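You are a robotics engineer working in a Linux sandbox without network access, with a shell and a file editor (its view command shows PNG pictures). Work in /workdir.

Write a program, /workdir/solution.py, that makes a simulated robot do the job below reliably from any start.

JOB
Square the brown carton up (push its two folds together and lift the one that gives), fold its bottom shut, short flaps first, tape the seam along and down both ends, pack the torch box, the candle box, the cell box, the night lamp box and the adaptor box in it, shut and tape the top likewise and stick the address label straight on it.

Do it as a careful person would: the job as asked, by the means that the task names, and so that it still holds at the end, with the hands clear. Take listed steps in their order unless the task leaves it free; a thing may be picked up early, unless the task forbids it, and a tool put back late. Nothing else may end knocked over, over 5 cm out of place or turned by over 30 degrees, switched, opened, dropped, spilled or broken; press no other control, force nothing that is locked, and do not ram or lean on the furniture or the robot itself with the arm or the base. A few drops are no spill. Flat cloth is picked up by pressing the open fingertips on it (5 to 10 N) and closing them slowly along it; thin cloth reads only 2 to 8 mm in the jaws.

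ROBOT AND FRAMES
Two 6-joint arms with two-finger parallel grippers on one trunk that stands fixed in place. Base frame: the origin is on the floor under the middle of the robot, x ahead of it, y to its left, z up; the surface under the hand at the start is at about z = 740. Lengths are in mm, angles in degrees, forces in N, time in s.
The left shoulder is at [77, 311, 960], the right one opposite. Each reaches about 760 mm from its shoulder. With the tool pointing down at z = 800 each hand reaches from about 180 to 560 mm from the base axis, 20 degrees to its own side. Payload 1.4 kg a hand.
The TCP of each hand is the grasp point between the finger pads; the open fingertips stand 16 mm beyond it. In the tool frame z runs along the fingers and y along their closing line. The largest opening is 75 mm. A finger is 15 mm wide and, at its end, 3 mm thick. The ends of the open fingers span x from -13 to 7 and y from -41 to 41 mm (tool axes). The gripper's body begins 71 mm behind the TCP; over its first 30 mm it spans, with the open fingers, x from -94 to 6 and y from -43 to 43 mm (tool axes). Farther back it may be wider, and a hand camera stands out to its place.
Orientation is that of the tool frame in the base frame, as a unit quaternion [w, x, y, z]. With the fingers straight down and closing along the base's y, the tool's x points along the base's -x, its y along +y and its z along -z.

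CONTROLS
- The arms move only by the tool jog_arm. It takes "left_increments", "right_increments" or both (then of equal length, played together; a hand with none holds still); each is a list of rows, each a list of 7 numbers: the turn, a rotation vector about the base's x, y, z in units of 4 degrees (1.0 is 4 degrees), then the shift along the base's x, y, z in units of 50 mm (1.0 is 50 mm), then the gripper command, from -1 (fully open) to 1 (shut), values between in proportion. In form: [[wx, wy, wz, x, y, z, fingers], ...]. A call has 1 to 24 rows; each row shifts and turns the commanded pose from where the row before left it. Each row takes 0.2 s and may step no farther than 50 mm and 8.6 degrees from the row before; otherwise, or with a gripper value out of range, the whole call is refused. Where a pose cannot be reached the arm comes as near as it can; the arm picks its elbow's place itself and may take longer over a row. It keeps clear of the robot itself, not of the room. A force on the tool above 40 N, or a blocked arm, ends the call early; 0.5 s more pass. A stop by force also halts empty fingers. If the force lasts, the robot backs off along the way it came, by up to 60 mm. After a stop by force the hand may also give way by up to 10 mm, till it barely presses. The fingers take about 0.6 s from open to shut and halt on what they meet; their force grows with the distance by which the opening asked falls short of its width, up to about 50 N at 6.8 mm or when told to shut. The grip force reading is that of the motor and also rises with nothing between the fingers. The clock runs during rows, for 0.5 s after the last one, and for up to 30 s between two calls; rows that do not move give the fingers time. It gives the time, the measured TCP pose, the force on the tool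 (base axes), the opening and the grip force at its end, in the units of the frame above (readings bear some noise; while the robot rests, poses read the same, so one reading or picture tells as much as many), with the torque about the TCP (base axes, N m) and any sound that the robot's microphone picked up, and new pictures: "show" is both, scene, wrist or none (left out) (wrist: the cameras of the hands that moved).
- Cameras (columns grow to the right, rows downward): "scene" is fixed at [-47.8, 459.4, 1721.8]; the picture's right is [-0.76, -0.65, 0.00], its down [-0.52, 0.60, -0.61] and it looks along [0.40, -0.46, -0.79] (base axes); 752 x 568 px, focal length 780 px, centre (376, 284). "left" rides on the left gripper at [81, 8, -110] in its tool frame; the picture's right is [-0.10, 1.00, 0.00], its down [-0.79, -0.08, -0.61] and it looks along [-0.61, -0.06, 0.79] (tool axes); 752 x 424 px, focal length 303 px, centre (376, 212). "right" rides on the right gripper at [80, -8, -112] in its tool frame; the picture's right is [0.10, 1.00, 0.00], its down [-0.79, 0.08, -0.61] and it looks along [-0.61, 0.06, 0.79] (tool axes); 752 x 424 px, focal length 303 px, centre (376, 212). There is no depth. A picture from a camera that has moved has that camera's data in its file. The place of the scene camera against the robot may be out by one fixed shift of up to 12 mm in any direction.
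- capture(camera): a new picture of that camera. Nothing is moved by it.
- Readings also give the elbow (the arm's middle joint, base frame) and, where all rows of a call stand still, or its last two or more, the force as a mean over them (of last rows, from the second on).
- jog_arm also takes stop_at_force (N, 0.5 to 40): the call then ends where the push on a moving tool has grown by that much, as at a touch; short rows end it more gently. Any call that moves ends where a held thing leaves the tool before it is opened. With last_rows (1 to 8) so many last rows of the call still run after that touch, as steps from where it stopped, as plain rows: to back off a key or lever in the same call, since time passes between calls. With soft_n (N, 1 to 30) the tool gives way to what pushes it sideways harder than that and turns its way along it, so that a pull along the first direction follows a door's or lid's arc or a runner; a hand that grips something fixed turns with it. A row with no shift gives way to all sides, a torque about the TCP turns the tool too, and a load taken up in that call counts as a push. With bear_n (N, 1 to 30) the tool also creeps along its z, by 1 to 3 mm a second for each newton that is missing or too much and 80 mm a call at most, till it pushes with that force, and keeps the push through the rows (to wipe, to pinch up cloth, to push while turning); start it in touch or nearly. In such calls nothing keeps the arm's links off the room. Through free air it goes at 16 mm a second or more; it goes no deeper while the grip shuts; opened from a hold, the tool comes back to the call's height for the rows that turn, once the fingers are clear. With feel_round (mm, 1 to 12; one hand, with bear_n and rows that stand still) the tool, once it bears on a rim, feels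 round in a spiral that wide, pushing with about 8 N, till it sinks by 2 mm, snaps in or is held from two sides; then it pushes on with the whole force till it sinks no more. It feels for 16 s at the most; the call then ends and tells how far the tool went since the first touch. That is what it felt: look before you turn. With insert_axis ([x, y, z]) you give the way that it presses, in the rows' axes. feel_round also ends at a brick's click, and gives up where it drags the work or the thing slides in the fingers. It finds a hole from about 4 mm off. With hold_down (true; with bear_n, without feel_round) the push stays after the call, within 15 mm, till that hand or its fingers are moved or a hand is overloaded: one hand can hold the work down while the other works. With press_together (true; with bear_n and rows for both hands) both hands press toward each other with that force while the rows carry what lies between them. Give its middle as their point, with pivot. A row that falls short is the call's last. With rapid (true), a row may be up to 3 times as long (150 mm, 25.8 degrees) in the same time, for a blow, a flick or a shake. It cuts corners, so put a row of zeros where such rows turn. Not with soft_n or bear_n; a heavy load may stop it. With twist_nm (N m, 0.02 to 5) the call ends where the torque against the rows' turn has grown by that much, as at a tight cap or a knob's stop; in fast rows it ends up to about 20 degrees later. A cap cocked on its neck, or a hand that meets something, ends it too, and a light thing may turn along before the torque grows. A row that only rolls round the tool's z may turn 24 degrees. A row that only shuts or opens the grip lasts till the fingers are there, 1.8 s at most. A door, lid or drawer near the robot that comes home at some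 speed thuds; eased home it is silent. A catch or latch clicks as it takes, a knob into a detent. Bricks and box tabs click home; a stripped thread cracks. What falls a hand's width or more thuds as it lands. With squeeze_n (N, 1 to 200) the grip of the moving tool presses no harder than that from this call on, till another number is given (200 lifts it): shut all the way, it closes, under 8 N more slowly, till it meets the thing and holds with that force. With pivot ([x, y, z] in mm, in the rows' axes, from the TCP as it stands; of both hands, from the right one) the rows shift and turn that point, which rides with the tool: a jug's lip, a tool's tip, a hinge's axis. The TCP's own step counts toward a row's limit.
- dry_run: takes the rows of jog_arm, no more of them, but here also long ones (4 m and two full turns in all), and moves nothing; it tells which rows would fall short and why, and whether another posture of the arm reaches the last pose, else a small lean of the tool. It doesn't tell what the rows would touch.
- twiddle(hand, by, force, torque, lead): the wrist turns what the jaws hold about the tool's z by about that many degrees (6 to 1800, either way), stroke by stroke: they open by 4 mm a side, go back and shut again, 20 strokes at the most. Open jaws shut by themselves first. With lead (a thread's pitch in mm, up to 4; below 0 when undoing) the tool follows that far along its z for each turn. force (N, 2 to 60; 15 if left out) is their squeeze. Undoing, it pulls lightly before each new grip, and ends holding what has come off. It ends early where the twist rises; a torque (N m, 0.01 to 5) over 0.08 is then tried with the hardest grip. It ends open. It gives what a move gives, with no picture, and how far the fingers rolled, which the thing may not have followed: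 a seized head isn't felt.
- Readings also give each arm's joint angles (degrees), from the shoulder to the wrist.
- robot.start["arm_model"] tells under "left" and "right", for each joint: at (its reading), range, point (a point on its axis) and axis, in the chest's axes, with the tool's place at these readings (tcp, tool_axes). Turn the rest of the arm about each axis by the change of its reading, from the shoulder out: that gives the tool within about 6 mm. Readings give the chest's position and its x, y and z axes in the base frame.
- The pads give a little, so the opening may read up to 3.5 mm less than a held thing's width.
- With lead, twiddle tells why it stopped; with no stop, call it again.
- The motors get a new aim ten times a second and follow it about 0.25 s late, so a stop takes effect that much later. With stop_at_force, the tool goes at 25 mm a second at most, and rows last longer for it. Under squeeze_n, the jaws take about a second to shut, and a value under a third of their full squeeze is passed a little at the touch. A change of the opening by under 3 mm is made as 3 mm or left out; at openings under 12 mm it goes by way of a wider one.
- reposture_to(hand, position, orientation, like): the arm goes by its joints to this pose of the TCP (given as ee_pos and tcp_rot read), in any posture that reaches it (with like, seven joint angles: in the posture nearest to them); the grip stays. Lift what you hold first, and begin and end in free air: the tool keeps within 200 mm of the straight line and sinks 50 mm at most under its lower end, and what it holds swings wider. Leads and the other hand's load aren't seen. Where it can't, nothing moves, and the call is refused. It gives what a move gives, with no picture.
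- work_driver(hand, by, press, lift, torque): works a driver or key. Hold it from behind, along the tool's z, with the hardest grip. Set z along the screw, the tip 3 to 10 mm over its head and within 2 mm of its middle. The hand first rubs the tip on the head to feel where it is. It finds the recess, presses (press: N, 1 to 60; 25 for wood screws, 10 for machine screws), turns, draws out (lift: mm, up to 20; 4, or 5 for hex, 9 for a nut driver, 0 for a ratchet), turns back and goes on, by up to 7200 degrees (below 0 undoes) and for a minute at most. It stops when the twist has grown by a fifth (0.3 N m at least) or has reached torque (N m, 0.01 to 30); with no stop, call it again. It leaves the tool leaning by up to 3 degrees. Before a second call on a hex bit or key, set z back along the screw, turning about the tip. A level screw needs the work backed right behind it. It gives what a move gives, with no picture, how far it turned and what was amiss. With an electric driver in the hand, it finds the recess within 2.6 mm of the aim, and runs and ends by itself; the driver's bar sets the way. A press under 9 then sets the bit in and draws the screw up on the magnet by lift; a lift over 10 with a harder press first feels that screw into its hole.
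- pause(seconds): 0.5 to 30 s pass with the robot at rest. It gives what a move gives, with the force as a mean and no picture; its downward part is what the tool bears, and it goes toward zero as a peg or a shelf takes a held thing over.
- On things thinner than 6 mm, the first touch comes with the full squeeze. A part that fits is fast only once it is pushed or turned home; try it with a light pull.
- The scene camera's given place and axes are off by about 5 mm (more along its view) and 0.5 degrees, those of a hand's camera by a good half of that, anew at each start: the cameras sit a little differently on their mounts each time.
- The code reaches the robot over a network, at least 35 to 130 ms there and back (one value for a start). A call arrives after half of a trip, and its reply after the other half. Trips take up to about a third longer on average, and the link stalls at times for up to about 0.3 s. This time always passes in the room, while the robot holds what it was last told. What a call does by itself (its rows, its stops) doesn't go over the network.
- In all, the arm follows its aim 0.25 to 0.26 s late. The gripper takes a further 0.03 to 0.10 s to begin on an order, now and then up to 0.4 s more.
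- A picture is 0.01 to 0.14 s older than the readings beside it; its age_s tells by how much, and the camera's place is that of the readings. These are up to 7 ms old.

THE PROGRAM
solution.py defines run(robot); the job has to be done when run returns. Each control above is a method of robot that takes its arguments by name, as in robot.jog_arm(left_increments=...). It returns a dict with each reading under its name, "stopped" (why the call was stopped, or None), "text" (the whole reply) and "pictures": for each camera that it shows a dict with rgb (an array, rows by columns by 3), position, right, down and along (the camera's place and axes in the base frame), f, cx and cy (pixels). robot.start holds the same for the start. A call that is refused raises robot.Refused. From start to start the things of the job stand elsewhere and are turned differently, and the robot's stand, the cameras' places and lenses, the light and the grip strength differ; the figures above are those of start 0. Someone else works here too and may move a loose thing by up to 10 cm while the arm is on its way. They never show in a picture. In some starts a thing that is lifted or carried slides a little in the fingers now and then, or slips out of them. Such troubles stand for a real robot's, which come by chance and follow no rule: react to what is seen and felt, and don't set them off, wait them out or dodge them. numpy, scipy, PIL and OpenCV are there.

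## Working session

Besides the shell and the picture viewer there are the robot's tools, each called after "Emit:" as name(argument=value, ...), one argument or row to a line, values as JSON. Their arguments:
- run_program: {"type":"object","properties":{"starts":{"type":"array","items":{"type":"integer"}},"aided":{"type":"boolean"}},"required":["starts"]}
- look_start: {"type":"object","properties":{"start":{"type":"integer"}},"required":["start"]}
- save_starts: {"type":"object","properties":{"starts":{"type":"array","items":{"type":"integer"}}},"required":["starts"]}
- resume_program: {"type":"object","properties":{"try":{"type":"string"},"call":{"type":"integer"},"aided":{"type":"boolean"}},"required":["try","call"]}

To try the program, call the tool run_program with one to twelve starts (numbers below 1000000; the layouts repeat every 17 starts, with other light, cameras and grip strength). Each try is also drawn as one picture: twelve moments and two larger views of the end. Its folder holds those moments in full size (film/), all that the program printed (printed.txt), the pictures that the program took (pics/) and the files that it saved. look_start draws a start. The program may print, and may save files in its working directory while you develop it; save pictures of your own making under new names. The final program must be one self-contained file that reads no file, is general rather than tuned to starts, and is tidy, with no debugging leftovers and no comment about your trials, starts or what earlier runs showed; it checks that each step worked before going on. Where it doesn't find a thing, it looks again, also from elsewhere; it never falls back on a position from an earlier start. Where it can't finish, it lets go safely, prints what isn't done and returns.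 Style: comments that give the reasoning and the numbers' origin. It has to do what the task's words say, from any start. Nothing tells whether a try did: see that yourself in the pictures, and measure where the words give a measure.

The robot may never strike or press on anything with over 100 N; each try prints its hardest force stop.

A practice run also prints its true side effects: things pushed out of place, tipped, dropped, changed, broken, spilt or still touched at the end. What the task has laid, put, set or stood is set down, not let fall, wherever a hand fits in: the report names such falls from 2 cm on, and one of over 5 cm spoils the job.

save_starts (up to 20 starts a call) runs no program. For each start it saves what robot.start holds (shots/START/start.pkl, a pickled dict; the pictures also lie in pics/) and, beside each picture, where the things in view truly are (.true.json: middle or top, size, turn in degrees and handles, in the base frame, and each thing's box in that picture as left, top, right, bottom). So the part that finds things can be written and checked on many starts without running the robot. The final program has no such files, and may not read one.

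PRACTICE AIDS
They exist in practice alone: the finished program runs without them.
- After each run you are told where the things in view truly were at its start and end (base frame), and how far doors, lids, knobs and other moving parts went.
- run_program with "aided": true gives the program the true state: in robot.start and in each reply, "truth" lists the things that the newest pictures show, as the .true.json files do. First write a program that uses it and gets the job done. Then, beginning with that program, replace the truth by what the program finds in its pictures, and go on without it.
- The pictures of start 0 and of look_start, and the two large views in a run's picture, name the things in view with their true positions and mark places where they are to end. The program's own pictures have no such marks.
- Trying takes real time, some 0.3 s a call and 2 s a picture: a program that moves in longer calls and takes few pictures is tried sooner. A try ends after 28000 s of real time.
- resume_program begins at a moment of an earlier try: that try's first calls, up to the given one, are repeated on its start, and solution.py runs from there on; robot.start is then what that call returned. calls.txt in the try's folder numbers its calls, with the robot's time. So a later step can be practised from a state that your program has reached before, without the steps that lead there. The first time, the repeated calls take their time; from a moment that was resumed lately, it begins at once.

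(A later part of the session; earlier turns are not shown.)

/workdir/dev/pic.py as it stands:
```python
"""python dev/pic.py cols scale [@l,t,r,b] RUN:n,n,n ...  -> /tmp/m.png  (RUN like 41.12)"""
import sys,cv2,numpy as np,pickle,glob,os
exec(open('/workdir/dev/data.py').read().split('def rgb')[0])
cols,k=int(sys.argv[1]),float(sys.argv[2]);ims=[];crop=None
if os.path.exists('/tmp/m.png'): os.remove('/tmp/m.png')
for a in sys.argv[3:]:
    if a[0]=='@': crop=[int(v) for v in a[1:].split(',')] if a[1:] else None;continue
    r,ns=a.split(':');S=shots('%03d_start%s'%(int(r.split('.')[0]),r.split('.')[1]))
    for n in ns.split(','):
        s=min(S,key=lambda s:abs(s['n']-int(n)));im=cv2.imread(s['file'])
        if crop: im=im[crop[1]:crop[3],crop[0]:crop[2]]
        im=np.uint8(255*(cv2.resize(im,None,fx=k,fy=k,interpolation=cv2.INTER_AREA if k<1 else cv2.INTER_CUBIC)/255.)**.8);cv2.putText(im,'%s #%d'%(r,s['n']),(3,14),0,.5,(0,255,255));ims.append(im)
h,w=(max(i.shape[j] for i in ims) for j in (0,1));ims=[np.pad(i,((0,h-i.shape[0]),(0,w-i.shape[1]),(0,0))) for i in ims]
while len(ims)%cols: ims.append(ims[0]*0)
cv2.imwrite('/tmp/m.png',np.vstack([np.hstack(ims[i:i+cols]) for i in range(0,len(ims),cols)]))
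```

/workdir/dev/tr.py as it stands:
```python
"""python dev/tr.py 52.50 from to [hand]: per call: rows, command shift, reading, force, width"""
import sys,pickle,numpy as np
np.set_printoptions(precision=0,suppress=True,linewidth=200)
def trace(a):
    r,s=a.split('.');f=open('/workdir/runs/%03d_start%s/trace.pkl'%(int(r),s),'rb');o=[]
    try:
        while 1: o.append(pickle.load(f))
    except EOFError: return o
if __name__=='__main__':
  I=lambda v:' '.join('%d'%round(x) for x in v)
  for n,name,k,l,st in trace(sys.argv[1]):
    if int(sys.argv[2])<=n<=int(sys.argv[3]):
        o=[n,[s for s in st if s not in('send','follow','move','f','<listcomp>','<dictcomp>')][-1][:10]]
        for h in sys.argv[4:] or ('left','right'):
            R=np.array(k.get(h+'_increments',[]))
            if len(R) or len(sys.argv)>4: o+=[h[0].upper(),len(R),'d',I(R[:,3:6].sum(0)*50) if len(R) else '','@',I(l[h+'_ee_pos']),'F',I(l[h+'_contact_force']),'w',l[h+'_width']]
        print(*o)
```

```bash
cd /workdir; sed -n 1,320p src/h_*
```

```text
# ---------------------------------------------------------------------------------------------
# Squaring the carton up. It lies flat on one long wall. The hands push its two folds together,
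# and the right one lifts its fold as that gives. Dead flat, the folds are in line and only jam;
# so it is first opened a little with the left hand on the ledge that shows of the lower layer.
# A row is the left hand's (lean, tilt, place) and the right one's (pitch, place).
# ---------------------------------------------------------------------------------------------

LEDGE = -(DEPTH / 2 + FLAP)     # where the lower long flap ends, 4 mm beyond the short one on it
CAGE = 29.5, 51.0               # how far from the fold the fingertips lie on its two walls
BESIDE = 27.0                   # drawn out this far, the lower finger passes the fold by 1 cm
AJAR = 7.0                      # from this angle on, the folds give to a push
CRACKED = 36.0                  # any wider, and the upper layer meets the hand on the ledge
WALL_STOP = 135.0               # creases spring back by a third, so from here to square
# 20 N let the table's friction take the other hand's push. The tips' sloping end would slide off
# the ledge without a push ahead.
PINNING = vec(4, 0, -20)
SQUARING_BOUNDS = {False: ((17, -35, -20, -10, -42), (24, 15, 35, 45, -30)),    # flat
                   True: ((-15, -25, 0, -10, -42), (45, 25, 0, 45, 20))}        # ajar
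SLIDING = (-200, -200, -30), (200, 200, 30)     # how far the carton may first be shifted and turned


def pin(bed, row, ahead, height):
    """Shut fingertips on the ledge, turned by 9 degrees so that their roots clear the rising flaps."""
    attitude = bed @ ry(-row[..., 0]) @ rx(row[..., 1]) @ rz(-99) @ DOWN
    return touching(attitude, place(bed, vec(LEDGE + ahead, row[..., 2], height)), DOWNWARD)


def chock(bed, row, angle, out=0, height=0):
    """Shut fingertips on the table, against the lower fold. They lean away as its wall rises."""
    attitude = bed @ rx(-max(0, angle - 58)) @ ry(-row[..., 0]) @ rz(row[..., 1]) @ DOWN
    return touching(attitude, place(bed, vec(row[..., 4], LENGTH / 2 + 9 + out, height)), DOWNWARD)


def cage_width(angle):
    """The fingers open with the fold; held still, they would wedge on it."""
    return min(norm(vec(CAGE[1] - CAGE[0] * cos(max(angle, 55)), CAGE[0] * sin(max(angle, 55)))), FULL_OPENING)


def cage(bed, row, angle, out=0):
    """The lower finger lies on the rising wall, the upper one on the wall that it lifts."""
    pitch, along, steep = row[..., 3], row[..., 4], max(angle, 55)
    lean = atan2(CAGE[0] * sin(steep), CAGE[1] - CAGE[0] * cos(steep))
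    point = vec(along, CAGE[0] * cos(steep) - LENGTH / 2 - WIDTH * cos(angle) - out * cos(angle / 2),
                max(7 * (angle > AJAR), 2 * CARD + WIDTH * sin(angle) + out * sin(angle / 2) - CAGE[0] * sin(steep)))
    spot = vec(10 * np.tanh(pitch / 5) - 3, -cage_width(angle) / 2, TIP)
    return bed @ shift(point) @ rx(lean) @ ry(-pitch) @ DOWN @ shift(-spot), spot


def crowding(bot, balls):
    """The risk for a carton that takes up these balls. A box only costs the work of moving it."""
    return nearness(gaps(balls, bot.blocks("carton", *BOXES) + BODY).min(-1), 4) + sum(
        0.15 * above(-gaps(balls, bot.things[name].blocks()).min(-1), -12, 6) for name in BOXES if name in bot.things)


def make_room(bot, balls):
    """Move the boxes that lie where these balls are."""
    for name in BOXES:
        if name in bot.things and gaps(balls, bot.things[name].blocks()).min() < 3:
            move_box(bot, name, balls)
            bot.rest("left")


def sweep(carton):
    """Balls that fill what the carton takes up while it is squared, in the frame of its bed.
    The hands push it up to 2 cm ahead."""
    left_hand = [vec(np.linspace(LEDGE, -LEDGE, 7), LENGTH / 2 + 25, 35, 15),
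                 vec((-20, 15, 50), LENGTH / 2 + 80, 45, 20)]
    return np.vstack([fill(carton.lying(shift(ahead, 0, 0), angle).blocks(), spacing) for angle, spacing, ahead
                      in ((2, 60, 0), (25, 120, 20), (45, 120, 20), (90, 250, 10), (WALL_STOP, 250, 0))] + left_hand)


def squaring_risk(bot, bed, start, rows):
    """The risk in opening the carton from the angle `start`, with its lower wall at `bed`."""
    others, ajar = bot.blocks("carton"), start > AJAR
    best, play = ((0, 0, 0, 0, -15), (25, 25, 1, 20, 25)) if ajar else ((17, 0, 20, 0, -35), (2, 15, 20, 20, 20))
    total = 0.02 * (((rows[:, :5] - best) / play) ** 2).sum(-1)
    for angle in (start, 50, 100, WALL_STOP) if ajar else (start, 25):
        tools = {"right": cage(bed, rows, angle, BESIDE * (angle == start))[0]}
        openings = {"left": 0, "right": cage_width(angle)}
        if angle <= 100:
            tools["left"] = (chock(bed, rows, angle) if ajar else pin(bed, rows, -12 * (angle == start), CARD))[0]
        walls = [(bed @ pose, half) for pose, half in bot.things["carton"].lying(np.eye(4), angle).blocks()]
        pushes = {"left": (PINNING / (1 + (ajar or angle == start)), vec(0, 0, TIP))}
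        total = total + 0.7 * bot.risk(tools, openings, others, walls, alone=angle > 100, pushes=pushes)
    # Afterwards a hand has to get at the flaps, between them and the robot's deck.
    total = total + (not ajar) * nearness(place(bed, (LEDGE, 0, 0))[..., 0] - 242, 10)
    return total + nearness(bot.table_margin(place_all(bed, vec(LEDGE - 12, (-20, 40), 0))), 5)


def slide_carton(bot, goal, room):
    """Draw the flat carton over the table with the fingertips of both hands pressed on it, after
    clearing its way and the balls of `room`."""
    carton = bot.things["carton"]
    bed, flat = carton.bed(), fill(carton.lying(np.eye(4), 2).blocks(), 40)
    step = inverse(bed) @ goal

    def way(share, early):
        """Each of the two shifts and the turn may come early or late, to get round what is near."""
        done = share + early * min(share, 1 - share)
        return bed @ shift(origin(step) * done) @ rz(rotation_vector(step)[2] * done[..., 2])

    def passing(early):
        return np.concatenate([move_balls(way(share, early), flat) for share in np.linspace(0.2, 0.8, 5)], -2)

    early = least(lambda rows: crowding(bot, passing(rows)) + 0.02 * norm(rows), (-1,) * 3, (1,) * 3, 60, 3)[1]
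    make_room(bot, np.vstack([passing(early), room]))

    def touches(rows, share):
        found = {}
        for hand, row in zip(HANDS, np.split(rows, 2, -1)):
            frame = way(share, early) @ shift(row[..., 0], -WIDTH / 2 - 120 * MIRROR[hand], 3 * CARD)
            found[hand] = touching(frame @ rz(row[..., 1]) @ ry(-row[..., 2]) @ DOWN, origin(frame), DOWNWARD, 40)
        return found

    def tools(rows, share, height=0):
        return {hand: raised(height) @ pose for hand, (pose, _) in touches(rows, share).items()}

    def risk(rows):
        return (sum(bot.risk(tools(rows, share), 40, bot.blocks("carton")) for share in (0, 0.5, 1))
                + 0.03 * ((rows / ((50, 200, 20) * 2)) ** 2).sum(-1))

    rows = choose(risk, (-40, -110, -10) * 2, (90, 110, 35) * 2, "slide the carton", 500, 9)
    log("  early", early)  # DEBUG
    for hand, tool in tools(rows, 0, 25 + WIDTH * sin(carton.corner)).items():
        bot.travel(hand, tool, opening=40)
    for before, share, force in ((0, 0, 0), (0, 0, 8), (0, 0.5, 8), (0.5, 1, 8), (0.5, 1, 3)):
        # The friction of card on the table is 0.4.
        drags = {hand: 0.4 * unit(origin(tools(rows, share)[hand] - tools(rows, before)[hand])) for hand in HANDS}
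        bot.move(tools(rows, share), {hand: (force * (DOWNWARD + drags[hand]), spot)
                                      for hand, (_, spot) in touches(rows, share).items()}, 60)
    bot.move(tools(rows, 1, 35 + WIDTH * sin(carton.corner)), speed=150)
    bot.things["carton"] = carton.lying(goal, carton.corner)


def look_at_lying(bot):
    """Measure the carton on its side, however far it has opened."""
    carton = bot.things["carton"]
    guesses = [carton.lying(carton.bed(), angle) for angle in (2, 20, 40, 60, 85)]
    return bot.look("carton", HANDS, carton_freedom(15, 0, 0), guesses)


def plan_squaring(bot):
    """The hands' row for the carton where it lies, after sliding it if they have no room there."""
    for bearable in (0.45, 0.9, 1.5, np.inf):
        carton = look_at_lying(bot)
        bed, (low, high) = carton.bed(), SQUARING_BOUNDS[carton.corner > AJAR]

        def beds(rows):
            return bed @ shift(rows[..., 5], rows[..., 6], 0) @ rz(rows[..., 7])

        def risk(rows):
            return (squaring_risk(bot, beds(rows), 2, rows) + 0.05 * norm(rows[:, 5:] / (60, 60, 15))
                    + crowding(bot, move_balls(beds(rows), sweep(carton))))

        here = partial(squaring_risk, bot, bed, carton.corner)
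        # Sliding presses it flat again, so once it has begun to open more is put up with.
        stay = carton.corner > 25 or (least(here, low, high)[0] / (4 if carton.corner > 4 else 1)
                                      + crowding(bot, move_balls(bed, sweep(carton))) < bearable)
        goal = bed if stay else beds(choose(risk, *np.hstack([SQUARING_BOUNDS[False], SLIDING]), "square up", 600, 10))
        # Boxes are easier to get at now than when the carton stands next to them.
        room = np.vstack([move_balls(goal, sweep(carton)), work_place(bot, Carton(np.eye(4)))[1]])
        if stay:
            make_room(bot, room)
            if carton.corner < AJAR:
                fetch_boxes(bot, room)
            return choose(here, low, high, "square up")
        slide_carton(bot, goal, room)


def pin_ledge(bot, bed, row):
    """Feel for the table, slide in until the upper layer stops the fingertips, and go down.
    How far down they get tells what they are on. Gives how far ahead they are."""
    def feel(ahead, force):
        pose, spot = pin(bed, row, ahead, 0)
        bot.move({"left": pose}, {"left": (rotate(bed, force), spot)}, 40)
        return place(inverse(bed) @ bot.arm["left"].pose, spot) - (LEDGE, 0, 0)

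    bot.settle({"left": pin(bed, row, -12, 8)[0]}, 2.5)
    table, height, edge = feel(-12, (0, 0, -8))[2], 7.0, 0.0
    for _ in range(3):
        bot.move({"left": pin(bed, row, edge - 10, table + height + 3)[0]}, speed=40)
        bot.settle({"left": pin(bed, row, edge - 8, table + height)[0]}, 1.0)
        bot.move({"left": pin(bed, row, edge + 3, table + height)[0]}, speed=20)
        log("  slid", place(inverse(bed) @ bot.arm["left"].pose, pin(bed, row, 0, 0)[1]))  # DEBUG
        reached, _, level = feel(edge + 5, (0.7, 0, -8)) - (0, 0, table)
        log("  pin", table, height, reached, level); peek(bot, "left")  # DEBUG
        if 1.4 < level < 5.2:
            return reached
        bot.move({"left": pin(bed, row, reached, table + 14)[0]}, speed=40)
        height, edge = (height - 2.5, edge) if level > CARD else (height + 2, reached + 5)
    raise Trouble("the lower layer could not be pinned")


def raise_fold(bot, row, angles, inward, left_hand=None, bending=2.5):
    """Lift the caged fold through these angles, while the left hand does what `left_hand` gives
    for each: a pose and a push. The push down the wall keeps the fold in the fingers, and the one
    along the arc bends the creases. Gives what the latter has come to, or 0 if the fold slips or jams."""
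    carton = bot.things["carton"]
    bed = carton.bed()
    for angle in angles:
        pose, spot = cage(bed, row, angle)
        bot.arm["right"].opening = cage_width(angle - 5)
        poses, pushes = {"right": pose}, {"right": (rotate(bed @ rx(-angle), (0, inward(angle), bending)), spot)}
        if left_hand:
            poses["left"], pushes["left"] = left_hand(angle)
        done = bot.move(poses, pushes, 50)
        bot.things["carton"] = carton.lying(bed, angle)
        astray = rotate(inverse(bed @ rx(-angle)), place(bot.arm["right"].pose, spot) - place(pose, spot))
        log("  ", round(angle), astray.round(), bot.arm["right"].width, bot.arm["right"].force.round(), round(bending, 1)); angle == angles[-1] and peek(bot)  # DEBUG
        if max(astray[1], -astray[2]) > 18 or not done:
            return 0
        bending = np.clip(bending - 0.1 * astray[2], 2, 2.5 + angle / 25)    # the hand gives by 0.1 N a mm
    return bending


def meet_fold(bot, row):
    """Bring the lower finger under the fold."""
    carton, arm = bot.things["carton"], bot.arm["right"]
    bed, spot = carton.bed(), cage(np.eye(4), row, carton.corner)[1]

    def at(out, height=0):
        return raised(height) @ cage(bed, row, carton.corner, out)[0]

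    bot.fingers("right", cage_width(carton.corner), squeeze=14, rows=1)     # so that the fold can open them
    bot.move({"right": at(BESIDE, 8)}, learn=0.8)
    if carton.corner > AJAR:
        bot.move({"right": at(18)}, speed=40)
        bot.move({"right": at(0)}, {"right": (rotate(bed, (0, 4, 0)), spot)}, 40)
        return
    # The flat fold is only 5 mm off the table, on which the rubber fingertip would stick.
    # So the finger feels for the table, and comes in just above it.
    bot.press("right", (at(BESIDE), spot), 2, 30)
    table = place(arm.pose - at(BESIDE), spot)[2]
    log("   table", table, arm.force)  # DEBUG
    bot.move({"right": at(BESIDE, table + 5)}, speed=40)
    bot.settle({"right": at(21, table + 2)}, 1.0)
    bot.move({"right": at(11, table + 2)}, speed=25)
    log("   meet", rotate(inverse(bed), place(arm.pose - at(11, table), spot)), arm.force)  # DEBUG
    bot.move({"right": at(6, table)}, {"right": (rotate(bed, (0, 2.5, -0.5)), spot)}, 40)
    log("   meet", rotate(inverse(bed), place(arm.pose - at(6, table), spot)), arm.force)  # DEBUG


def leave_fold(bot, row, kept):
    """Let the walls spring back to the share of their angle that they keep, and take the hand off."""
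    carton = bot.things["carton"]
    bed, rest = carton.bed(), kept * carton.corner
    bot.move({"right": [cage(bed, row, angle, 6)[0] for angle in np.linspace(carton.corner, rest - 4, 5)[1:]]
              + [raised(up) @ cage(bed, row, rest - 4, out)[0] for out, up in ((22, 0), (38, 3), (44, 25))]})
    bot.things["carton"] = carton.lying(bed, rest)


def crack_open(bot, row):
    """Lift the fold of the dead flat carton a little, so that its folds are no longer in line."""
    bed = bot.things["carton"].bed()
    ahead = pin_ledge(bot, bed, row)
    pose, spot = pin(bed, row, ahead, CARD)
    bot.move({"left": pose}, {"left": (rotate(bed, PINNING), spot)}, 60)
    meet_fold(bot, row)
    if raise_fold(bot, row, (13, 25, CRACKED), lambda angle: 2 + angle / 20):
        bot.wait(5)
    leave_fold(bot, row, 0.38)
    bot.lift_off({"left": [pin(bed, row, ahead - 2, 8)[0], pin(bed, row, -15, 16)[0], pin(bed, row, -22, 70)[0]]})


def push_open(bot, row):
    """Push the two folds together, and take the one that rises past square."""
    bed, start = bot.things["carton"].bed(), bot.things["carton"].corner

    def inward(angle):
        """At first the push has to point below the other fold, or the carton only tips. Once the
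        wall is upright, it presses the carton on the table and frees the left hand."""
        return np.interp(angle, (25, 45, 75, 100, 112, WALL_STOP), (9, 6, 6, 12, 9, 3.5))

    def chocking(angle):
        pose, spot = chock(bed, row, angle)
        return pose, (rotate(bed, (0, -0.6 * inward(angle) * cos(angle), -10)), spot)

    bot.settle({"left": chock(bed, row, start, 0, 6)[0]}, 2)
    bot.press("left", chock(bed, row, start), 10)
    meet_fold(bot, row)
    bending = raise_fold(bot, row, np.linspace(start, 100, int(abs(100 - start) / 13) + 2)[1:], inward, chocking)
    angle = bot.things["carton"].corner
    if not bending:     # without the left hand, a jammed carton would shoot away
        leave_fold(bot, row, 0.45)
    bot.move({"left": [chock(bed, row, angle, 6, 8)[0], chock(bed, row, angle, 25, 50)[0]]})
    bot.rest("left")
    if bending:
        bending = raise_fold(bot, row, (112, 124, WALL_STOP), inward, None, min(bending, 3.5))
        bot.wait(8 if bending else 1)
        leave_fold(bot, row, 0.68 if bending else 0.5)


def square_up(bot, attempt):
    """Work on the carton until it is seen to stay within 10 degrees of square by itself."""
    for _ in range(4):
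        row = plan_squaring(bot)
        bed, start = bot.things["carton"].bed(), bot.things["carton"].corner
        bot.travel("right", raised(45) @ cage(bed, row, start, BESIDE)[0], opening=cage_width(start))
        bot.travel("left", (chock(bed, row, start, 8, 45) if start > AJAR else pin(bed, row, -18, 30))[0], opening=0)
        bot.confirm_carton()
        (push_open if start > AJAR else crack_open)(bot, row)
        if bot.things["carton"].corner > 70 and look_at_lying(bot).corner > 80:
            return
    raise Trouble("the carton does not stay square")


# ---------------------------------------------------------------------------------------------
# Moving and turning the squared carton.
# ---------------------------------------------------------------------------------------------


def carry_carton(bot, goals):
    """Pinch one of the upper flaps and set the carton down at one of the goals. If no hand
    can turn a lying carton that far, it is stood up where it is."""
    carton, others = bot.things["carton"], bot.blocks("carton")
    shape = carton.but(pose=np.eye(4))
    rim = fill(shape.blocks(), 110)

    def way(goal, row, share):
        lift = row[..., 3] * min(1, 8 * share, 8 - 8 * share)
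```

```bash
cd /workdir; sed -n 1,175p runs/084_start222/out.txt | cut -c1-170; ls runs/084_start222 runs/084_start222/film
```

```text
gauge [0. 0. 0.] 0.0 [-1.   0.5  0.4 -1.4 -2.5  0.7] [0.  1.1 0.3 1.4 1.3 1.2]
   see #43 carton 0.95 [285. -80. 746.] -90.7 c 2.0 [0. 0. 0. 0.]
   see #43 board 0.91 [689. 160. 873.] -2.4
   see #43 table 0.59 [486. -43. 740.] -0.3
   see #43 gun 0.98 [ 261. -417.  769.] 5.8
   see #43 feeder 0.99 [ 504. -178.  815.] -14.6
   see #43 torch box 0.91 [236. 354. 759.] -22.8
   see #43 candle box 0.98 [294. 196. 755.] -8.2
   see #43 cell box 0.94 [460. 220. 752.] 19.5
   see #43 night lamp box 0.96 [463. 333. 760.] 22.4
   see #43 adaptor box 0.90 [513.  43. 760.] 19.6
== 0 squaring the carton call 43 t=63 cpu=12
  view left 1.00 [-175.4  225.2  301.4] [ 53.  -4. 115.  61.  94.  26.]
  view right 1.00 [-167.4 -320.9  349. ] [ 12. -55. 131.  64. 101. -48.]
   see #48 carton 0.92 [283. -79. 746.] -90.8 c 1.6 [0. 0. 0. 0.]
  plan square up [ 17.   -1.3  -2.1  36.1 -38.9 121.3 158.3   5.5] risk 0.91
     why | | | |
  plan stand the carton [429.5  43.  -35.8] risk 1.19
     why risk10:10 | | | | | | | |
  plan stand the carton [432.   63.1 -24.3] risk 0.75
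     why risk10:15 | | | | | | | |
  plan move the candle box [ -5.5   0.    1.   -0.8 375.  390.9   4.3] risk 0.61
     why | | | | | | | |
  by left 0
   see #52 candle box 0.92 [291. 197. 755.] -8.0
  width 45.8
  plan move the cell box [ -1.6  13.1   3.    3.9 563.3 371.6  -8.1] risk 0.27
  by left 0
   see #64 cell box 0.93 [457. 220. 752.] 19.3
  width 49.0
  plan move the night lamp box [ 10.   19.5   2.3   0.5 572.3 225.9 -79.6] risk 1.21
     why risk10:10 risk8:4 risk150:226 | | | | | | | |
  by left 0
   see #77 night lamp box 0.92 [460. 333. 760.] 21.9
  width 49.3
  >> 81 stopped in row 4 (left hand): the held thing left the tool; the commanded pose is now the measured one
  >> 82 stopped (left hand): the held thing left the tool; the commanded pose is now the measured one
!! TROUBLE stopped in row 4 (left hand): the held thing left the tool; the commanded pose is now the measured one
   #84 
  view left 1.00 [-174.7  222.   316. ] [ 47.  -8. 116.  60.  86.  30.]
  view right 1.00 [-166.4 -332.4  304.8] [-20. -26. 129.  66.  85. -39.]
   see #94 carton 0.95 [283. -79. 746.] -90.8 c 1.8 [0. 0. 0. 0.]
  plan square up [ 17.1  -2.1  16.4  36.8 -35.6 124.8 153.1   4.2] risk 0.64
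     why | | | |
  plan stand the carton [428.   43.6 -35.6] risk 1.07
     why risk10:10 | | | | | | | |
  plan move the night lamp box [-10.   37.3   0.7   0.1 564.9 224.4 -59.5] risk 1.43
     why risk10:10 risk8:1 risk150:224 | | | | | | | |
  by left 0
  drag night lamp box left [-70.  -70.  -86.5  -0.5  -8.1  -0.3] risk 0.26
     why | risk70:69 | |
  view left 1.00 [-104.2  121.   181.3] [ -1.   7. 124.  42.  68. -53.]
   see #105 night lamp box 0.94 [402. 276. 760.] 18.2
  plan move the night lamp box [ -1.7  24.1  -0.   -0.1 564.3 224.2 -60.1] risk 1.38
     why risk10:11 risk8:0 risk150:224 | | | | | | | |
  by left 0
   see #108 night lamp box 0.93 [401. 276. 760.] 17.8
  width 49.3
  plan move the adaptor box [  2.9  22.6  -0.   -0.  485.2 392.9   0.9] risk 1.18
     why risk10:7 risk8:8 | | | | | | | |
  by left 0
   see #122 adaptor box 0.93 [512.  44. 760.] 19.5
  width 49.0
  plan slide the carton [ 1.9 35.1 -1.  -0.7 44.9  1. ] risk 0.00
  early [-0.4  1.   0.6]
  view left 1.00 [-142.8  263.6  247.6] [  6.   4. 118.  41.  86. -29.]
  view right 1.00 [-179.2 -214.   323.4] [ 27.  11. 100.  54.  58.  24.]
   see #145 carton 0.92 [378.  67. 746.] -94.8 c 2.2 [0. 0. 0. 0.]
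  plan square up [ 17.1  -2.5  12.7  36.1 -32.3  46.4  11.2   4.4] risk 0.53
     why | | | |
  plan stand the carton [428.8  44.1 -35.7] risk 0.93
     why risk10:9 | | | | | | | |
  plan move the night lamp box [ -2.8  25.7  -6.    0.  230.  245.6 -91.7] risk 1.57
     why risk10:6 risk8:7 | | | | | | refusal3:1 | |
  by left 0
  drag night lamp box left [-10.   55.6  17.8   6.7 -70.1  -0.3] risk 0.88
     why risk25:23 pair:6 | risk70:17 | |
  view left 1.00 [-119.3  119.6  196.1] [ -2.  47.  72.  47. 107. -33.]
   see #156 night lamp box 0.93 [560. 280. 760.] -58.6
  plan move the night lamp box [  -1.7   27.3    1.8    0.1  364.5 -150.    -4.7] risk 1.83
     why risk10:3 risk8:7 risk150:-150 | | | | | | | |
  by left 0
   see #159 night lamp box 0.91 [560. 279. 760.] -58.8
  width 49.0
  plan slide the carton [-1.4  3.7  0.3 -3.2  1.4  2.1] risk 0.00
  early [-1.   1.  -0.9]
  view left 0.96 [-207.4  256.2  330.9] [  1.  -7. 108.  60.  84. -18.]
  view right 1.00 [-221.5 -224.3  299.3] [ 43.  10. 100.  61. 104.  16.]
   see #183 carton 0.96 [424.  81. 746.] -91.4 c 1.8 [0. 0. 0. 0.]
  plan square up [ 17.    4.6   9.4  12.  -41.7  13.5  47.5  -5.9] risk 0.59
     why | | | |
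  plan stand the carton [428.7  43.3 -35.5] risk 0.93
     why risk10:9 | | | | | | | |
  plan move the candle box [ -2.1  12.9  -0.5  -0.3 244.4 192.5 -93.1] risk 0.33
  by left 0
   see #187 candle box 0.92 [375. 391. 755.] 4.4
  width 45.8
  plan move the adaptor box [  -1.3   19.9   -0.1    0.   245.5 -150.   -88.8] risk 0.67
     why risk150:-150 | | | | | | | |
  by left 0
   see #200 adaptor box 0.94 [488. 393. 760.] 1.2
  width 49.0
  plan slide the carton [ -0.5  -4.7   0.7  -4.4 -26.1   2.2] risk 0.00
  early [-0.  0.  0.]
  view left 0.96 [-200.3  231.1  344.4] [  5. -10. 111.  59.  95. -34.]
  view right 1.00 [-203.9 -234.   294. ] [40. 20. 91. 63. 93. 27.]
   see #222 carton 0.97 [431. 123. 746.] -96.4 c 1.8 [0. 0. 0. 0.]
  plan stand the carton [427.2  44.9 -35.3] risk 0.93
     why risk10:9 | | | | | | | |
  grips torch box 0.24 0.24
  grips candle box 0.02 0.04
  grips cell box 0.02 0.02
  grips night lamp box 0.02 0.02
  grips adaptor box 0.02 0.02
  plan square up [ 17.    1.7   6.3  14.9 -40. ] risk 0.14
   see #227 carton 0.96 [435. 122. 746.] -96.7 c 1.5 [-1. -1. -0.  4.]
  slid [-123.9    7.1    7.1]
  pin 1.0 7.0 0.3 1.9
   #235 
   table 1.8 [-2.3 -1.8  9. ]
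   meet [-0.2 -3.7  1.1] [-3.3 -1.8  2.4]
   meet [-0.2 -6.8  1.5] [-3.4 -8.3  5.4]
   13 [  3. -12.  -9.] 42.7 [ 0. -7. -3.] 2.5
   25 [  9. -10. -10.] 42.7 [ 0. -8. -4.] 3.0
   36 [10. -2. -0.] 42.7 [ 0. -6. -3.] 3.5
   #250 
  view left 1.00 [-220.1  246.   322.4] [ -5. -13. 112.  59.  83. -30.]
  view right 1.00 [-214.8 -237.2  353.9] [ 22.  -7. 124.  18.  46.  69.]
   see #260 carton 0.96 [442. 135. 757.] -95.4 c 10.7 [0. 0. 0. 0.]
  plan stand the carton [427.9  44.  -35.3] risk 0.92
     why risk10:9 | | | | | | | |
  plan move the cell box [  5.7  12.7   1.5  -0.3 245.3 -44.8 -78.2] risk 0.51
     why risk150:-45 | | | | | | | |
  by left 0
   see #264 cell box 0.91 [567. 372. 752.] -6.2
  width 47.9
  plan square up [ 15.2  -3.7   0.   41.8 -37.3] risk 0.18
   see #278 carton 0.96 [441. 134. 758.] -95.0 c 10.6 [-2.  0. -0.  1.]
   23 [10.  7. 24.] 42.3 [ -0. -10.   1.] 2.5
   36 [ 5.  4. 18.] 42.3 [ 0. -6. -0.] 2.0
   49 [ 3.  1. 10.] 43.0 [ 0. -6. -0.] 2.0
   62 [ 4. -3. -1.] 44.8 [ -3. -10.   4.] 2.0
   74 [ 6. -3. -7.] 55.6 [-1. -9.  6.] 2.1
   87 [ 4.  3. -4.] 68.2 [ -2. -10.   7.] 2.8
   100 [1. 2. 8.] 61.9 [ 0. -3. 10.] 3.2
   #292 
   112 [-15.  38. -11.] 66.1 [-3. -6.  6.] 2.4
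  view left 1.00 [-215.2  250.2  362.2] [ -2. -20. 107.  56.  97. -51.]
  view right 1.00 [-213.3 -211.8  335.2] [ 31.   0. 118.   4.  48.  78.]
   see #302 carton 0.96 [455. 196. 811.] -97.9 c 63.3 [0. 0. 0. 0.]
  plan stand the carton [426.7  44.6 -35.2] risk 0.93
     why risk10:10 | | | | | | | |
  plan square up [ 26.   -7.2   0.   45.  -42. ] risk 48.15
     why | | | | | | palm:5 | joint:-13
!! TROUBLE no room to square up
   #303 
  view left 1.00 [-230.2  269.1  371.1] [-15. -16. 100.  59.  90. -55.]
  view right 1.00 [-197.7 -244.5  332.2] [ 67.  19.  82.  47. 139. -31.]
   see #310 carton 0.93 [453. 194. 811.] -98.2 c 63.8 [0. 0. 0. 0.]
  plan stand the carton [426.9  44.6 -35.6] risk 0.93
     why risk10:11 | | | | | | | |
  plan square up [ 26.6  -7.4   0.   45.  -42. ] risk 40.53
     why | | | | | | | joint:-12
!! TROUBLE no room to square up
   #311 
  view left 1.00 [-211.4  270.2  368.7] [-12. -15. 101.  58.  90. -60.]
  view right 1.00 [-197.1 -174.   290.3] [41. 28. 77. 51. 65. 50.]
   see #318 carton 0.95 [453. 197. 811.] -98.2 c 63.6 [0. 0. 0. 0.]
  plan stand the carton [427.3  44.  -35.5] risk 0.92
     why risk10:10 | | | | | | | |
  plan square up [ 28.5  -9.2   0.   45.  -42. ] risk 58.02
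     why | | | | | | palm:4 | joint:-13
!! TROUBLE no room to square up
   #319 
  view left 1.00 [-238.3  274.   414.4] [-15. -26. 102.  55.  88. -68.]
runs/084_start222:
calls.txt
film
film.png
glances.pkl
out.txt
pics
printed.txt
shots.pkl
solution.py
state_0.pkl
trace.pkl

runs/084_start222/film:
00_0s.png
01_80s.png
02_197s.png
03_323s.png
04_480s.png
05_557s.png
06_625s.png
07_669s.png
08_699s.png
09_727s.png
10_757s.png
11_766s.png
```

```bash
cd /workdir; ls runs/084_start222/pics | awk -F_ '$1>=278 && $1<=303' | tr '\n' ' '; python dev/tr.py 84.222 278 298 | cut -c1-200
```

```text
282_scene.json 282_scene.png 290_left.json 290_left.png 291_right.json 291_right.png 292_scene.json 292_scene.png 295_left.json 295_left.png 296_scene.json 296_scene.png 279 settle L 3 d -1 -10 -38 @ 428 330 760 F 0 0 2 w 0.0
280 press L 3 d -26 -2 -25 @ 424 329 754 F 0 1 13 w 0.0
281 fingers R 1 d 0 0 0 @ 380 -42 828 F 1 -1 2 w 41.6
282 meet_fold R 3 d 0 1 -36 @ 380 -40 793 F 1 1 2 w 41.6
283 meet_fold R 2 d 5 12 -6 @ 382 -30 784 F 0 -2 2 w 41.6
284 meet_fold R 6 d 2 40 16 @ 386 -9 788 F -2 -7 1 w 42.0
285 raise_fold L 7 d -7 -24 -1 @ 424 328 754 F -2 5 12 w 0.0 R 7 d -4 34 58 @ 393 9 834 F 0 -10 1 w 42.3
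286 raise_fold L 2 d 2 7 0 @ 424 328 754 F 0 3 14 w 0.0 R 2 d -4 1 8 @ 390 25 856 F 0 -6 0 w 42.3
287 raise_fold L 2 d 2 6 0 @ 424 328 754 F -1 2 14 w 0.0 R 2 d -1 12 12 @ 390 43 874 F 0 -6 0 w 43.0
288 raise_fold L 2 d 7 6 2 @ 424 330 754 F -3 2 11 w 0.0 R 2 d -3 17 -3 @ 392 59 889 F -3 -10 4 w 44.8
289 raise_fold L 4 d 3 11 -2 @ 424 334 752 F -2 1 12 w 0.0 R 4 d 0 20 0 @ 397 82 898 F -1 -9 6 w 55.6
290 raise_fold L 3 d 7 11 -6 @ 424 337 750 F -1 1 12 w 0.0 R 3 d -9 16 -22 @ 398 116 900 F -2 -10 7 w 68.2
291 raise_fold L 4 d 8 13 -10 @ 424 341 748 F -3 -2 12 w 0.0 R 4 d -8 4 -33 @ 398 157 899 F 0 -3 10 w 61.9
293 push_open L 6 d 11 7 87 @ 427 360 796 F 0 -1 -2 w 0.0
294 travel L 11 d -106 -17 293 @ 325 346 1093 F 2 0 1 w 0.0
295 raise_fold R 4 d 15 28 5 @ 383 160 860 F -3 -6 6 w 66.1
296 wait
297 leave_fold R 17 d 15 -140 100 @ 384 3 916 F -1 1 -2 w 66.1
298 travel L 7 d 18 19 -15 @ 343 365 1078 F 2 1 3 w 0.0
```

View /workdir/runs/084_start222/film.png

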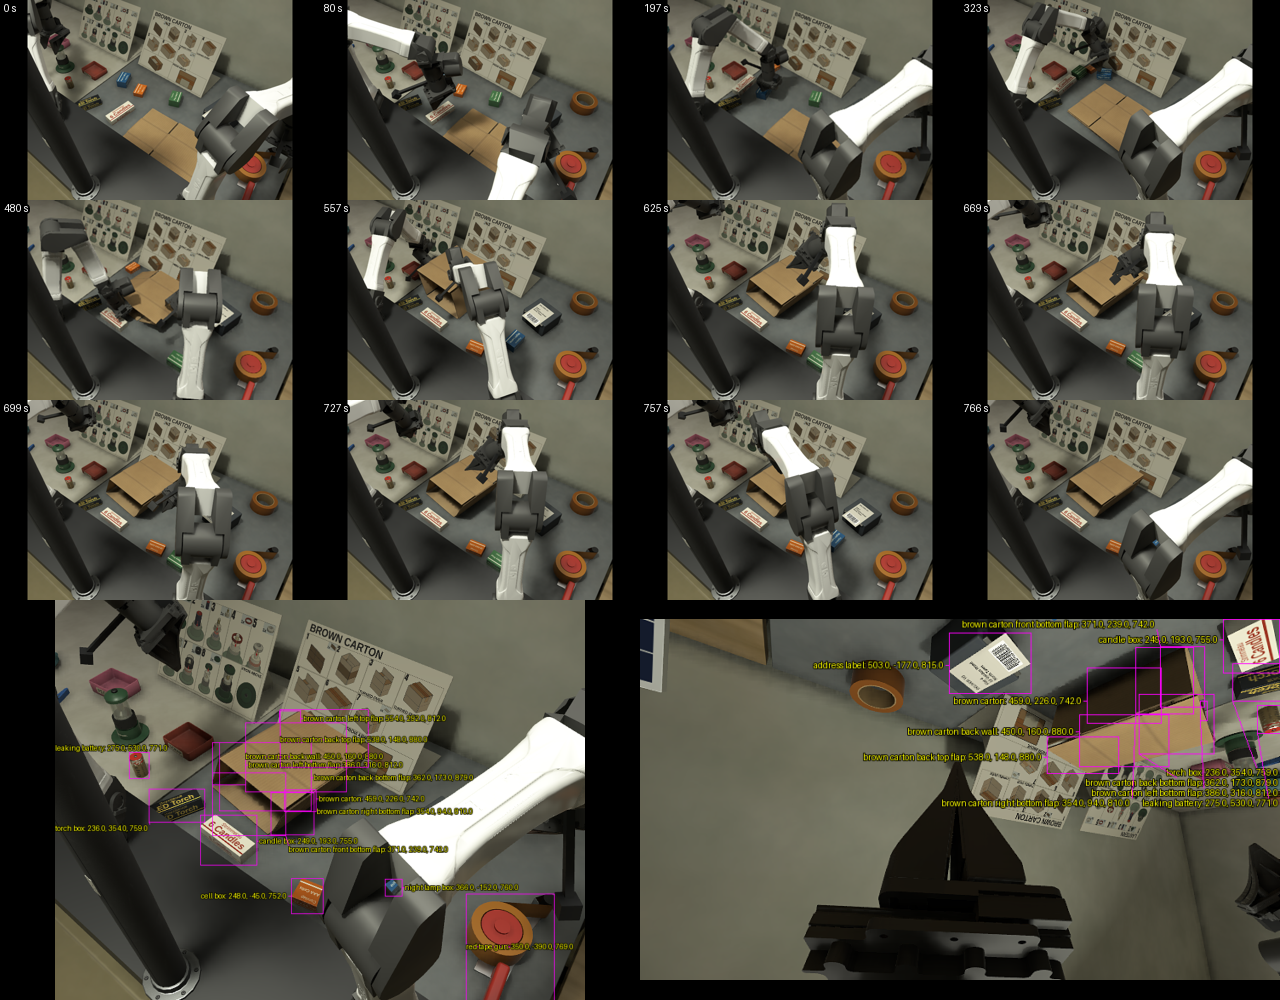

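```bash
cd /workdir; python dev/pic.py 3 0.7 84.222:282,290,291,292,295,296; sed -n 320,520p src/h_*
```

```text
        lift = row[..., 3] * min(1, 8 * share, 8 - 8 * share)
        return raised(lift) @ grounded(carton, between(carton.pose, goal, share))

    def pinch(side, row, out=0, slant=0):
        return (shape.flap(side) @ shift(CARD / 2, row[..., 0], FLAP - 10) @ ry(slant) @ raised(out) @ rx(row[..., 1])
                @ rz(90 + 180 * np.round(row[..., 2])) @ DOWN)

    def risk(hand, side, goal, rows):
        total = 0.02 * ((rows / (100, 60, 100, 50, 15)) ** 2).sum(-1)
        for share, out in ((0, 42), (0, 0), (0.2, 0), (0.45, 0), (0.8, 0), (1, 0), (1, 42)):
            at = carton.but(pose=way(goal, rows, share))
            tool = at.pose @ pinch(side, rows, out, rows[:, 4] * (share == 0))
            touched = [(side, UPPER)] + [((side + 2) % 4, UPPER)] * (share == 1)    # as the fingers open
            total = total + 0.5 * bot.risk({hand: tool}, 36 * (share in (0, 1)), others + at.blocks(touched),
                                           [at.panel(*flap) for flap in touched], alone=True)
            if 0 < share < 1:
                total = total + nearness(gaps(move_balls(at.pose, rim), others + BODY).min(-1), 5)
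        return total

    bounds = (-65, -70, 0, 14, 0), (65, 70, 1, 100, 22)
    # The tube hangs from its highest flap. Once that is folded, any flap that stands ajar will do.
    ajar = carton.flaps[UPPER] < 70
    heights = ajar * [origin(carton.flap(side))[2] for side in range(4)]
    sides = np.flatnonzero((heights > heights.max() - 20) | ajar & (carton.flaps[UPPER] > 30))
    options = [(0, goal) for goal in goals]
    if abs(carton.pose[2, 2]) < 0.5:
        hinge = unit(np.cross(carton.pose[:3, 2], goals[0][:3, 2]))
        options.append((0.7, Thing(carton.pose, []).varied(np.r_[0, 0, 0, 90 * hinge]).pose))
    _, hand, side, goal = min(((cost + least(partial(risk, hand, side, goal), *bounds, 120, 3)[0], hand, side, goal)
                               for cost, goal in options for hand in HANDS for side in sides), key=lambda o: o[0])
    row = choose(partial(risk, hand, side, goal), *bounds, "carry the carton")
    log("  by", hand, side)  # DEBUG
    bot.rest(OTHER[hand])
    bot.travel(hand, carton.pose @ pinch(side, row, 45, row[4]), opening=45)
    bot.confirm_carton()
    bot.settle({hand: carton.pose @ pinch(side, row, 0, row[4])}, 3)
    if bot.fingers(hand, 0) < 0.5:
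        raise Trouble("the flap was missed")
    try:
        bot.move({hand: [way(goal, row, share) @ pinch(side, row) for share in np.linspace(0.2, 0.88, 7)]}, speed=120)
        bot.move({hand: raised(8) @ way(goal, row, 1) @ pinch(side, row)}, learn=0.9)
        bot.move({hand: raised(-2) @ way(goal, row, 1) @ pinch(side, row)}, speed=40)
    except Trouble:
        carton.pose = min(carton.pose, grounded(carton, goal),
                          key=lambda pose: norm(origin(pose @ pinch(side, row) - bot.arm[hand].pose)))
        raise
    bot.fingers(hand, 36)
    carton.pose = grounded(carton, goal)
    bot.relax(hand)
    bot.move({hand: carton.pose @ pinch(side, row, 48)}, speed=150)


def tip_over(bot):
    """Lay the carton on its far wall. A finger of each hand presses on a long wall; between these
    two points the carton swings as they lift its near end over the far one."""
    carton, others = bot.things["carton"], bot.blocks("carton")
    start, foot = carton.pose, shift(LENGTH / 2, 0, LEDGE)

    def way(angle, lift=0):
        return raised(lift) @ start @ shift(-TIP_BACK * min(angle / 65, 1), 0, 0) @ foot @ ry(angle) @ inverse(foot)

    def touch(hand, row, angle, lift=0, out=0):
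        side, flipped = -MIRROR[hand], np.round(row[..., 3])
        spot = vec(0, side * (1 - 2 * flipped) * FULL_OPENING / 2, TIP)     # the outer finger's pad
        attitude = (shift(-origin(start)) @ start @ ry(row[..., 0] + row[..., 2] * angle / 90)
                    @ rx(-side * row[..., 1]) @ rz(180 * flipped) @ DOWN)
        point = place(way(angle, lift), (20 - LENGTH / 2, side * (WIDTH / 2 + CARD + out), 15))
        return shift(point) @ attitude @ shift(-spot), spot

    def risk(rows):
        total = 0.1 * ((rows[:, [1, 5]] / 30) ** 2 + (rows[:, [2, 6]] / 90 - 1) ** 2).mean(-1)
        for angle in (0, 45, 90):
            tools = {hand: touch(hand, r, angle, 0, 12)[0] for hand, r in zip(HANDS, np.split(rows, 2, -1))}
            total = total + 0.5 * bot.risk(tools, FULL_OPENING, others + carton.but(pose=way(angle)).blocks())
        return total

    rows = choose(risk, (-80, 10, 0, 0) * 2, (0, 45, 90, 1) * 2, "turn the carton over", 900, 14)
    rows = dict(zip(HANDS, np.split(rows, 2)))

    def poses(*steps):
        return {hand: [touch(hand, row, *step)[0] for step in steps] for hand, row in rows.items()}

    bot.rest("right")
    for hand, (pose,) in poses((0, 30, 20)).items():
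        bot.travel(hand, pose, opening=FULL_OPENING)
    bot.confirm_carton()
    bot.settle({hand: pose for hand, (pose,) in poses((0, 0, 10)).items()}, 2.5)
    # The pads bear the carton's 1.1 N at a squeeze of 4 N; under more the soft wrists buckle.
    for steps, borne, speed in (([(0, 0)], 0, 40), ([(10, 0), (20, 0)], 0.3, 40),
                                ([(35, 5), (50, 10), (65, 10)], 0.5, 80), ([(75, 0), (90, -3)], 0, 50)):
        bot.move(poses(*steps), {hand: (rotate(start, (0, 4 * MIRROR[hand], borne)), touch(hand, row, 0)[1])
                                 for hand, row in rows.items()}, speed)
    bot.move(poses((90, 0, 15), (90, 0, 28)))
    bot.things["carton"] = carton.but(pose=way(90))
    if bot.look("carton", HANDS, carton_freedom(3, 2), [carton]).pose[2, 2] > 0.5:
        raise Trouble("the carton did not tip over")


def bring_to_work(bot):
    """Carry the empty carton to its work place, if it isn't there. It is the same both ways round."""
    for _ in range(3):
        carton = bot.things["carton"]
        if carton.pose[2, 2] > 0.5 and carton.pose[0, 0] - 0.6 * carton.pose[1, 0] < 0:
            carton.pose, carton.flaps = carton.pose @ rz(180), np.roll(carton.flaps, 2, 1)
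        goal, room = work_place(bot, carton.but(pose=np.eye(4)))
        bot.work_pose = goal
        make_room(bot, room)
        if carton.away_from(carton.but(pose=goal)) < 35:
            return
        carry_carton(bot, [goal, goal @ rz(180)])
        bot.look("carton", HANDS, carton_freedom())
    raise Trouble("the carton does not stand in its place")


def back_to_work(bot, attempt):
    """Bring the carton back if it has been pushed away or over, and still has a flap to take it by.
    Two attempts in four are made wherever it stands."""
    carton = bot.look("carton", HANDS, carton_freedom(3, 15)) if attempt else bot.things["carton"]
    for _ in range(2):
        crowded = past_shoulder(carton.pose) < min(-15, past_shoulder(bot.work_pose) - 15)
        astray = attempt % 4 < 2 and (crowded or carton.away_from(carton.but(pose=bot.work_pose)) > 60)
        if (astray or carton.pose[2, 2] < 0.5) and carton.flaps[UPPER].min() < 70:
            carry_carton(bot, [bot.work_pose])
            carton = bot.look("carton", HANDS, carton_freedom(3, 15))
    if carton.pose[2, 2] < 0.5:
        raise Trouble("the carton lies on its side")


def stand_up(bot, attempt):
    """Stand the tube on its top flaps, with those of its bottom in the air."""
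    if attempt:
        bot.look("carton", HANDS, carton_freedom())
    bring_to_work(bot)


def turn_over(bot, attempt):
    """Stand the carton on its taped bottom. That has no flap to take it by, so it is tipped first."""
    if bot.look("carton", HANDS, carton_freedom(3, 2)).flaps[UPPER].min() > 45:
        if bot.things["carton"].pose[2, 2] > 0.5:
            tip_over(bot)
        carton = bot.things["carton"]       # from here on its top flaps are the upper ones
        bot.things["carton"] = carton.but(pose=carton.pose @ ry(180), corner=180 - carton.corner,
                                          flaps=np.repeat([[0.0], [90.0]], 4, 1))
    bring_to_work(bot)
    spread_flaps(bot, [LEFT, RIGHT], 3)     # the boxes have to pass between them
    spread_flaps(bot, [NEAR, FAR], 6)


# ---------------------------------------------------------------------------------------------
# Folding flaps. A crease that is held for some seconds keeps 0.6 of its bend. A long flap jams
# on a short one that stands up by more than a few degrees, a short one on a long one that leans in.
# ---------------------------------------------------------------------------------------------

KEPT, OVERFOLD, SHUT = 0.58, 150.0, 89.0
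FOLDING_STEPS = 5, 12, 20, 30, 42, 60, 76, 86, 96, 115, 132, 143
FORK = 34.0             # the opening with which the fingers straddle a flap


def resistance(side, angle):
    """The newtons at the fingertips that a crease takes. It is as strong as it is long."""
    return np.interp(angle, (0, 12, 25, 60, 80), (1.5, 4.3, 6.3, 6.3, 5.2)) * (1 if side in (LEFT, RIGHT) else 0.72)


class Pusher:
    """A hand that folds one flap to the angle `last`. Its fingers straddle the flap and the outer
    one pushes with its pad: on the slippery back of a finger, the tube would slide and fold flat.
    Above the flap they shut, and roll so that the palm fits between the other flaps. A row is the
    hand's lean, tilt and roll, each at first and at last, and its place along the flap. A first
    roll below 0 means the other finger."""

    def __init__(self, hand, carton, side, last, row):
        self.hand, self.carton, self.side, self.last, self.row = hand, carton, side, last, row
        self.angle = carton.flaps[UPPER, side]
        self.extra = 0.0        # the push that this flap has needed beyond its usual resistance
        self.bearing = 0.0      # the weight that the hand puts on it while it holds it

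    def flap(self, angle):
        return self.carton.flap(self.side, UPPER, angle)

    def opening(self, angle):
        return FORK * (angle <= 60)

    def touch(self, angle, out=0):
        row, flap, share = self.row, self.flap(angle), max(angle, 0) / self.last
        lean, tilt = (row[..., i] + (row[..., i + 1] - row[..., i]) * share for i in (0, 2))
        finger = np.sign(row[..., 4])
        roll = 78 * finger + row[..., 4] + row[..., 5] * np.interp(angle, (60, min(self.last, 115)), (0, 1))
        attitude = self.carton.wall(self.side) @ ry(lean) @ rx(tilt) @ rz(roll) @ DOWN
        # Near the flap's edge the push is light; later the tips keep further from slipping off it.
        lever = np.interp(angle, (0, 50, 80, 150), (62, 60, 54, 48))
        pose, spot = touching(attitude, place(flap, vec(CARD + out, row[..., 6], lever)), -flap[:3, 0])
        inward = vec(0, finger * self.opening(angle) / 2, 0)
        return pose @ shift(inward), spot - inward

    def over(self):
        return raised(30) @ self.touch(self.angle, 12)[0]

    def hook(self, angle, inside=0):
        """The inner finger's pad against the flap's edge."""
        first, spot = self.touch(0)[0], vec(0, np.sign(self.row[4]) * FORK / 2, TIP - 14)
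        return shift(place(self.flap(angle), (-inside, self.row[6], FLAP)) - place(first, spot)) @ first, spot
```

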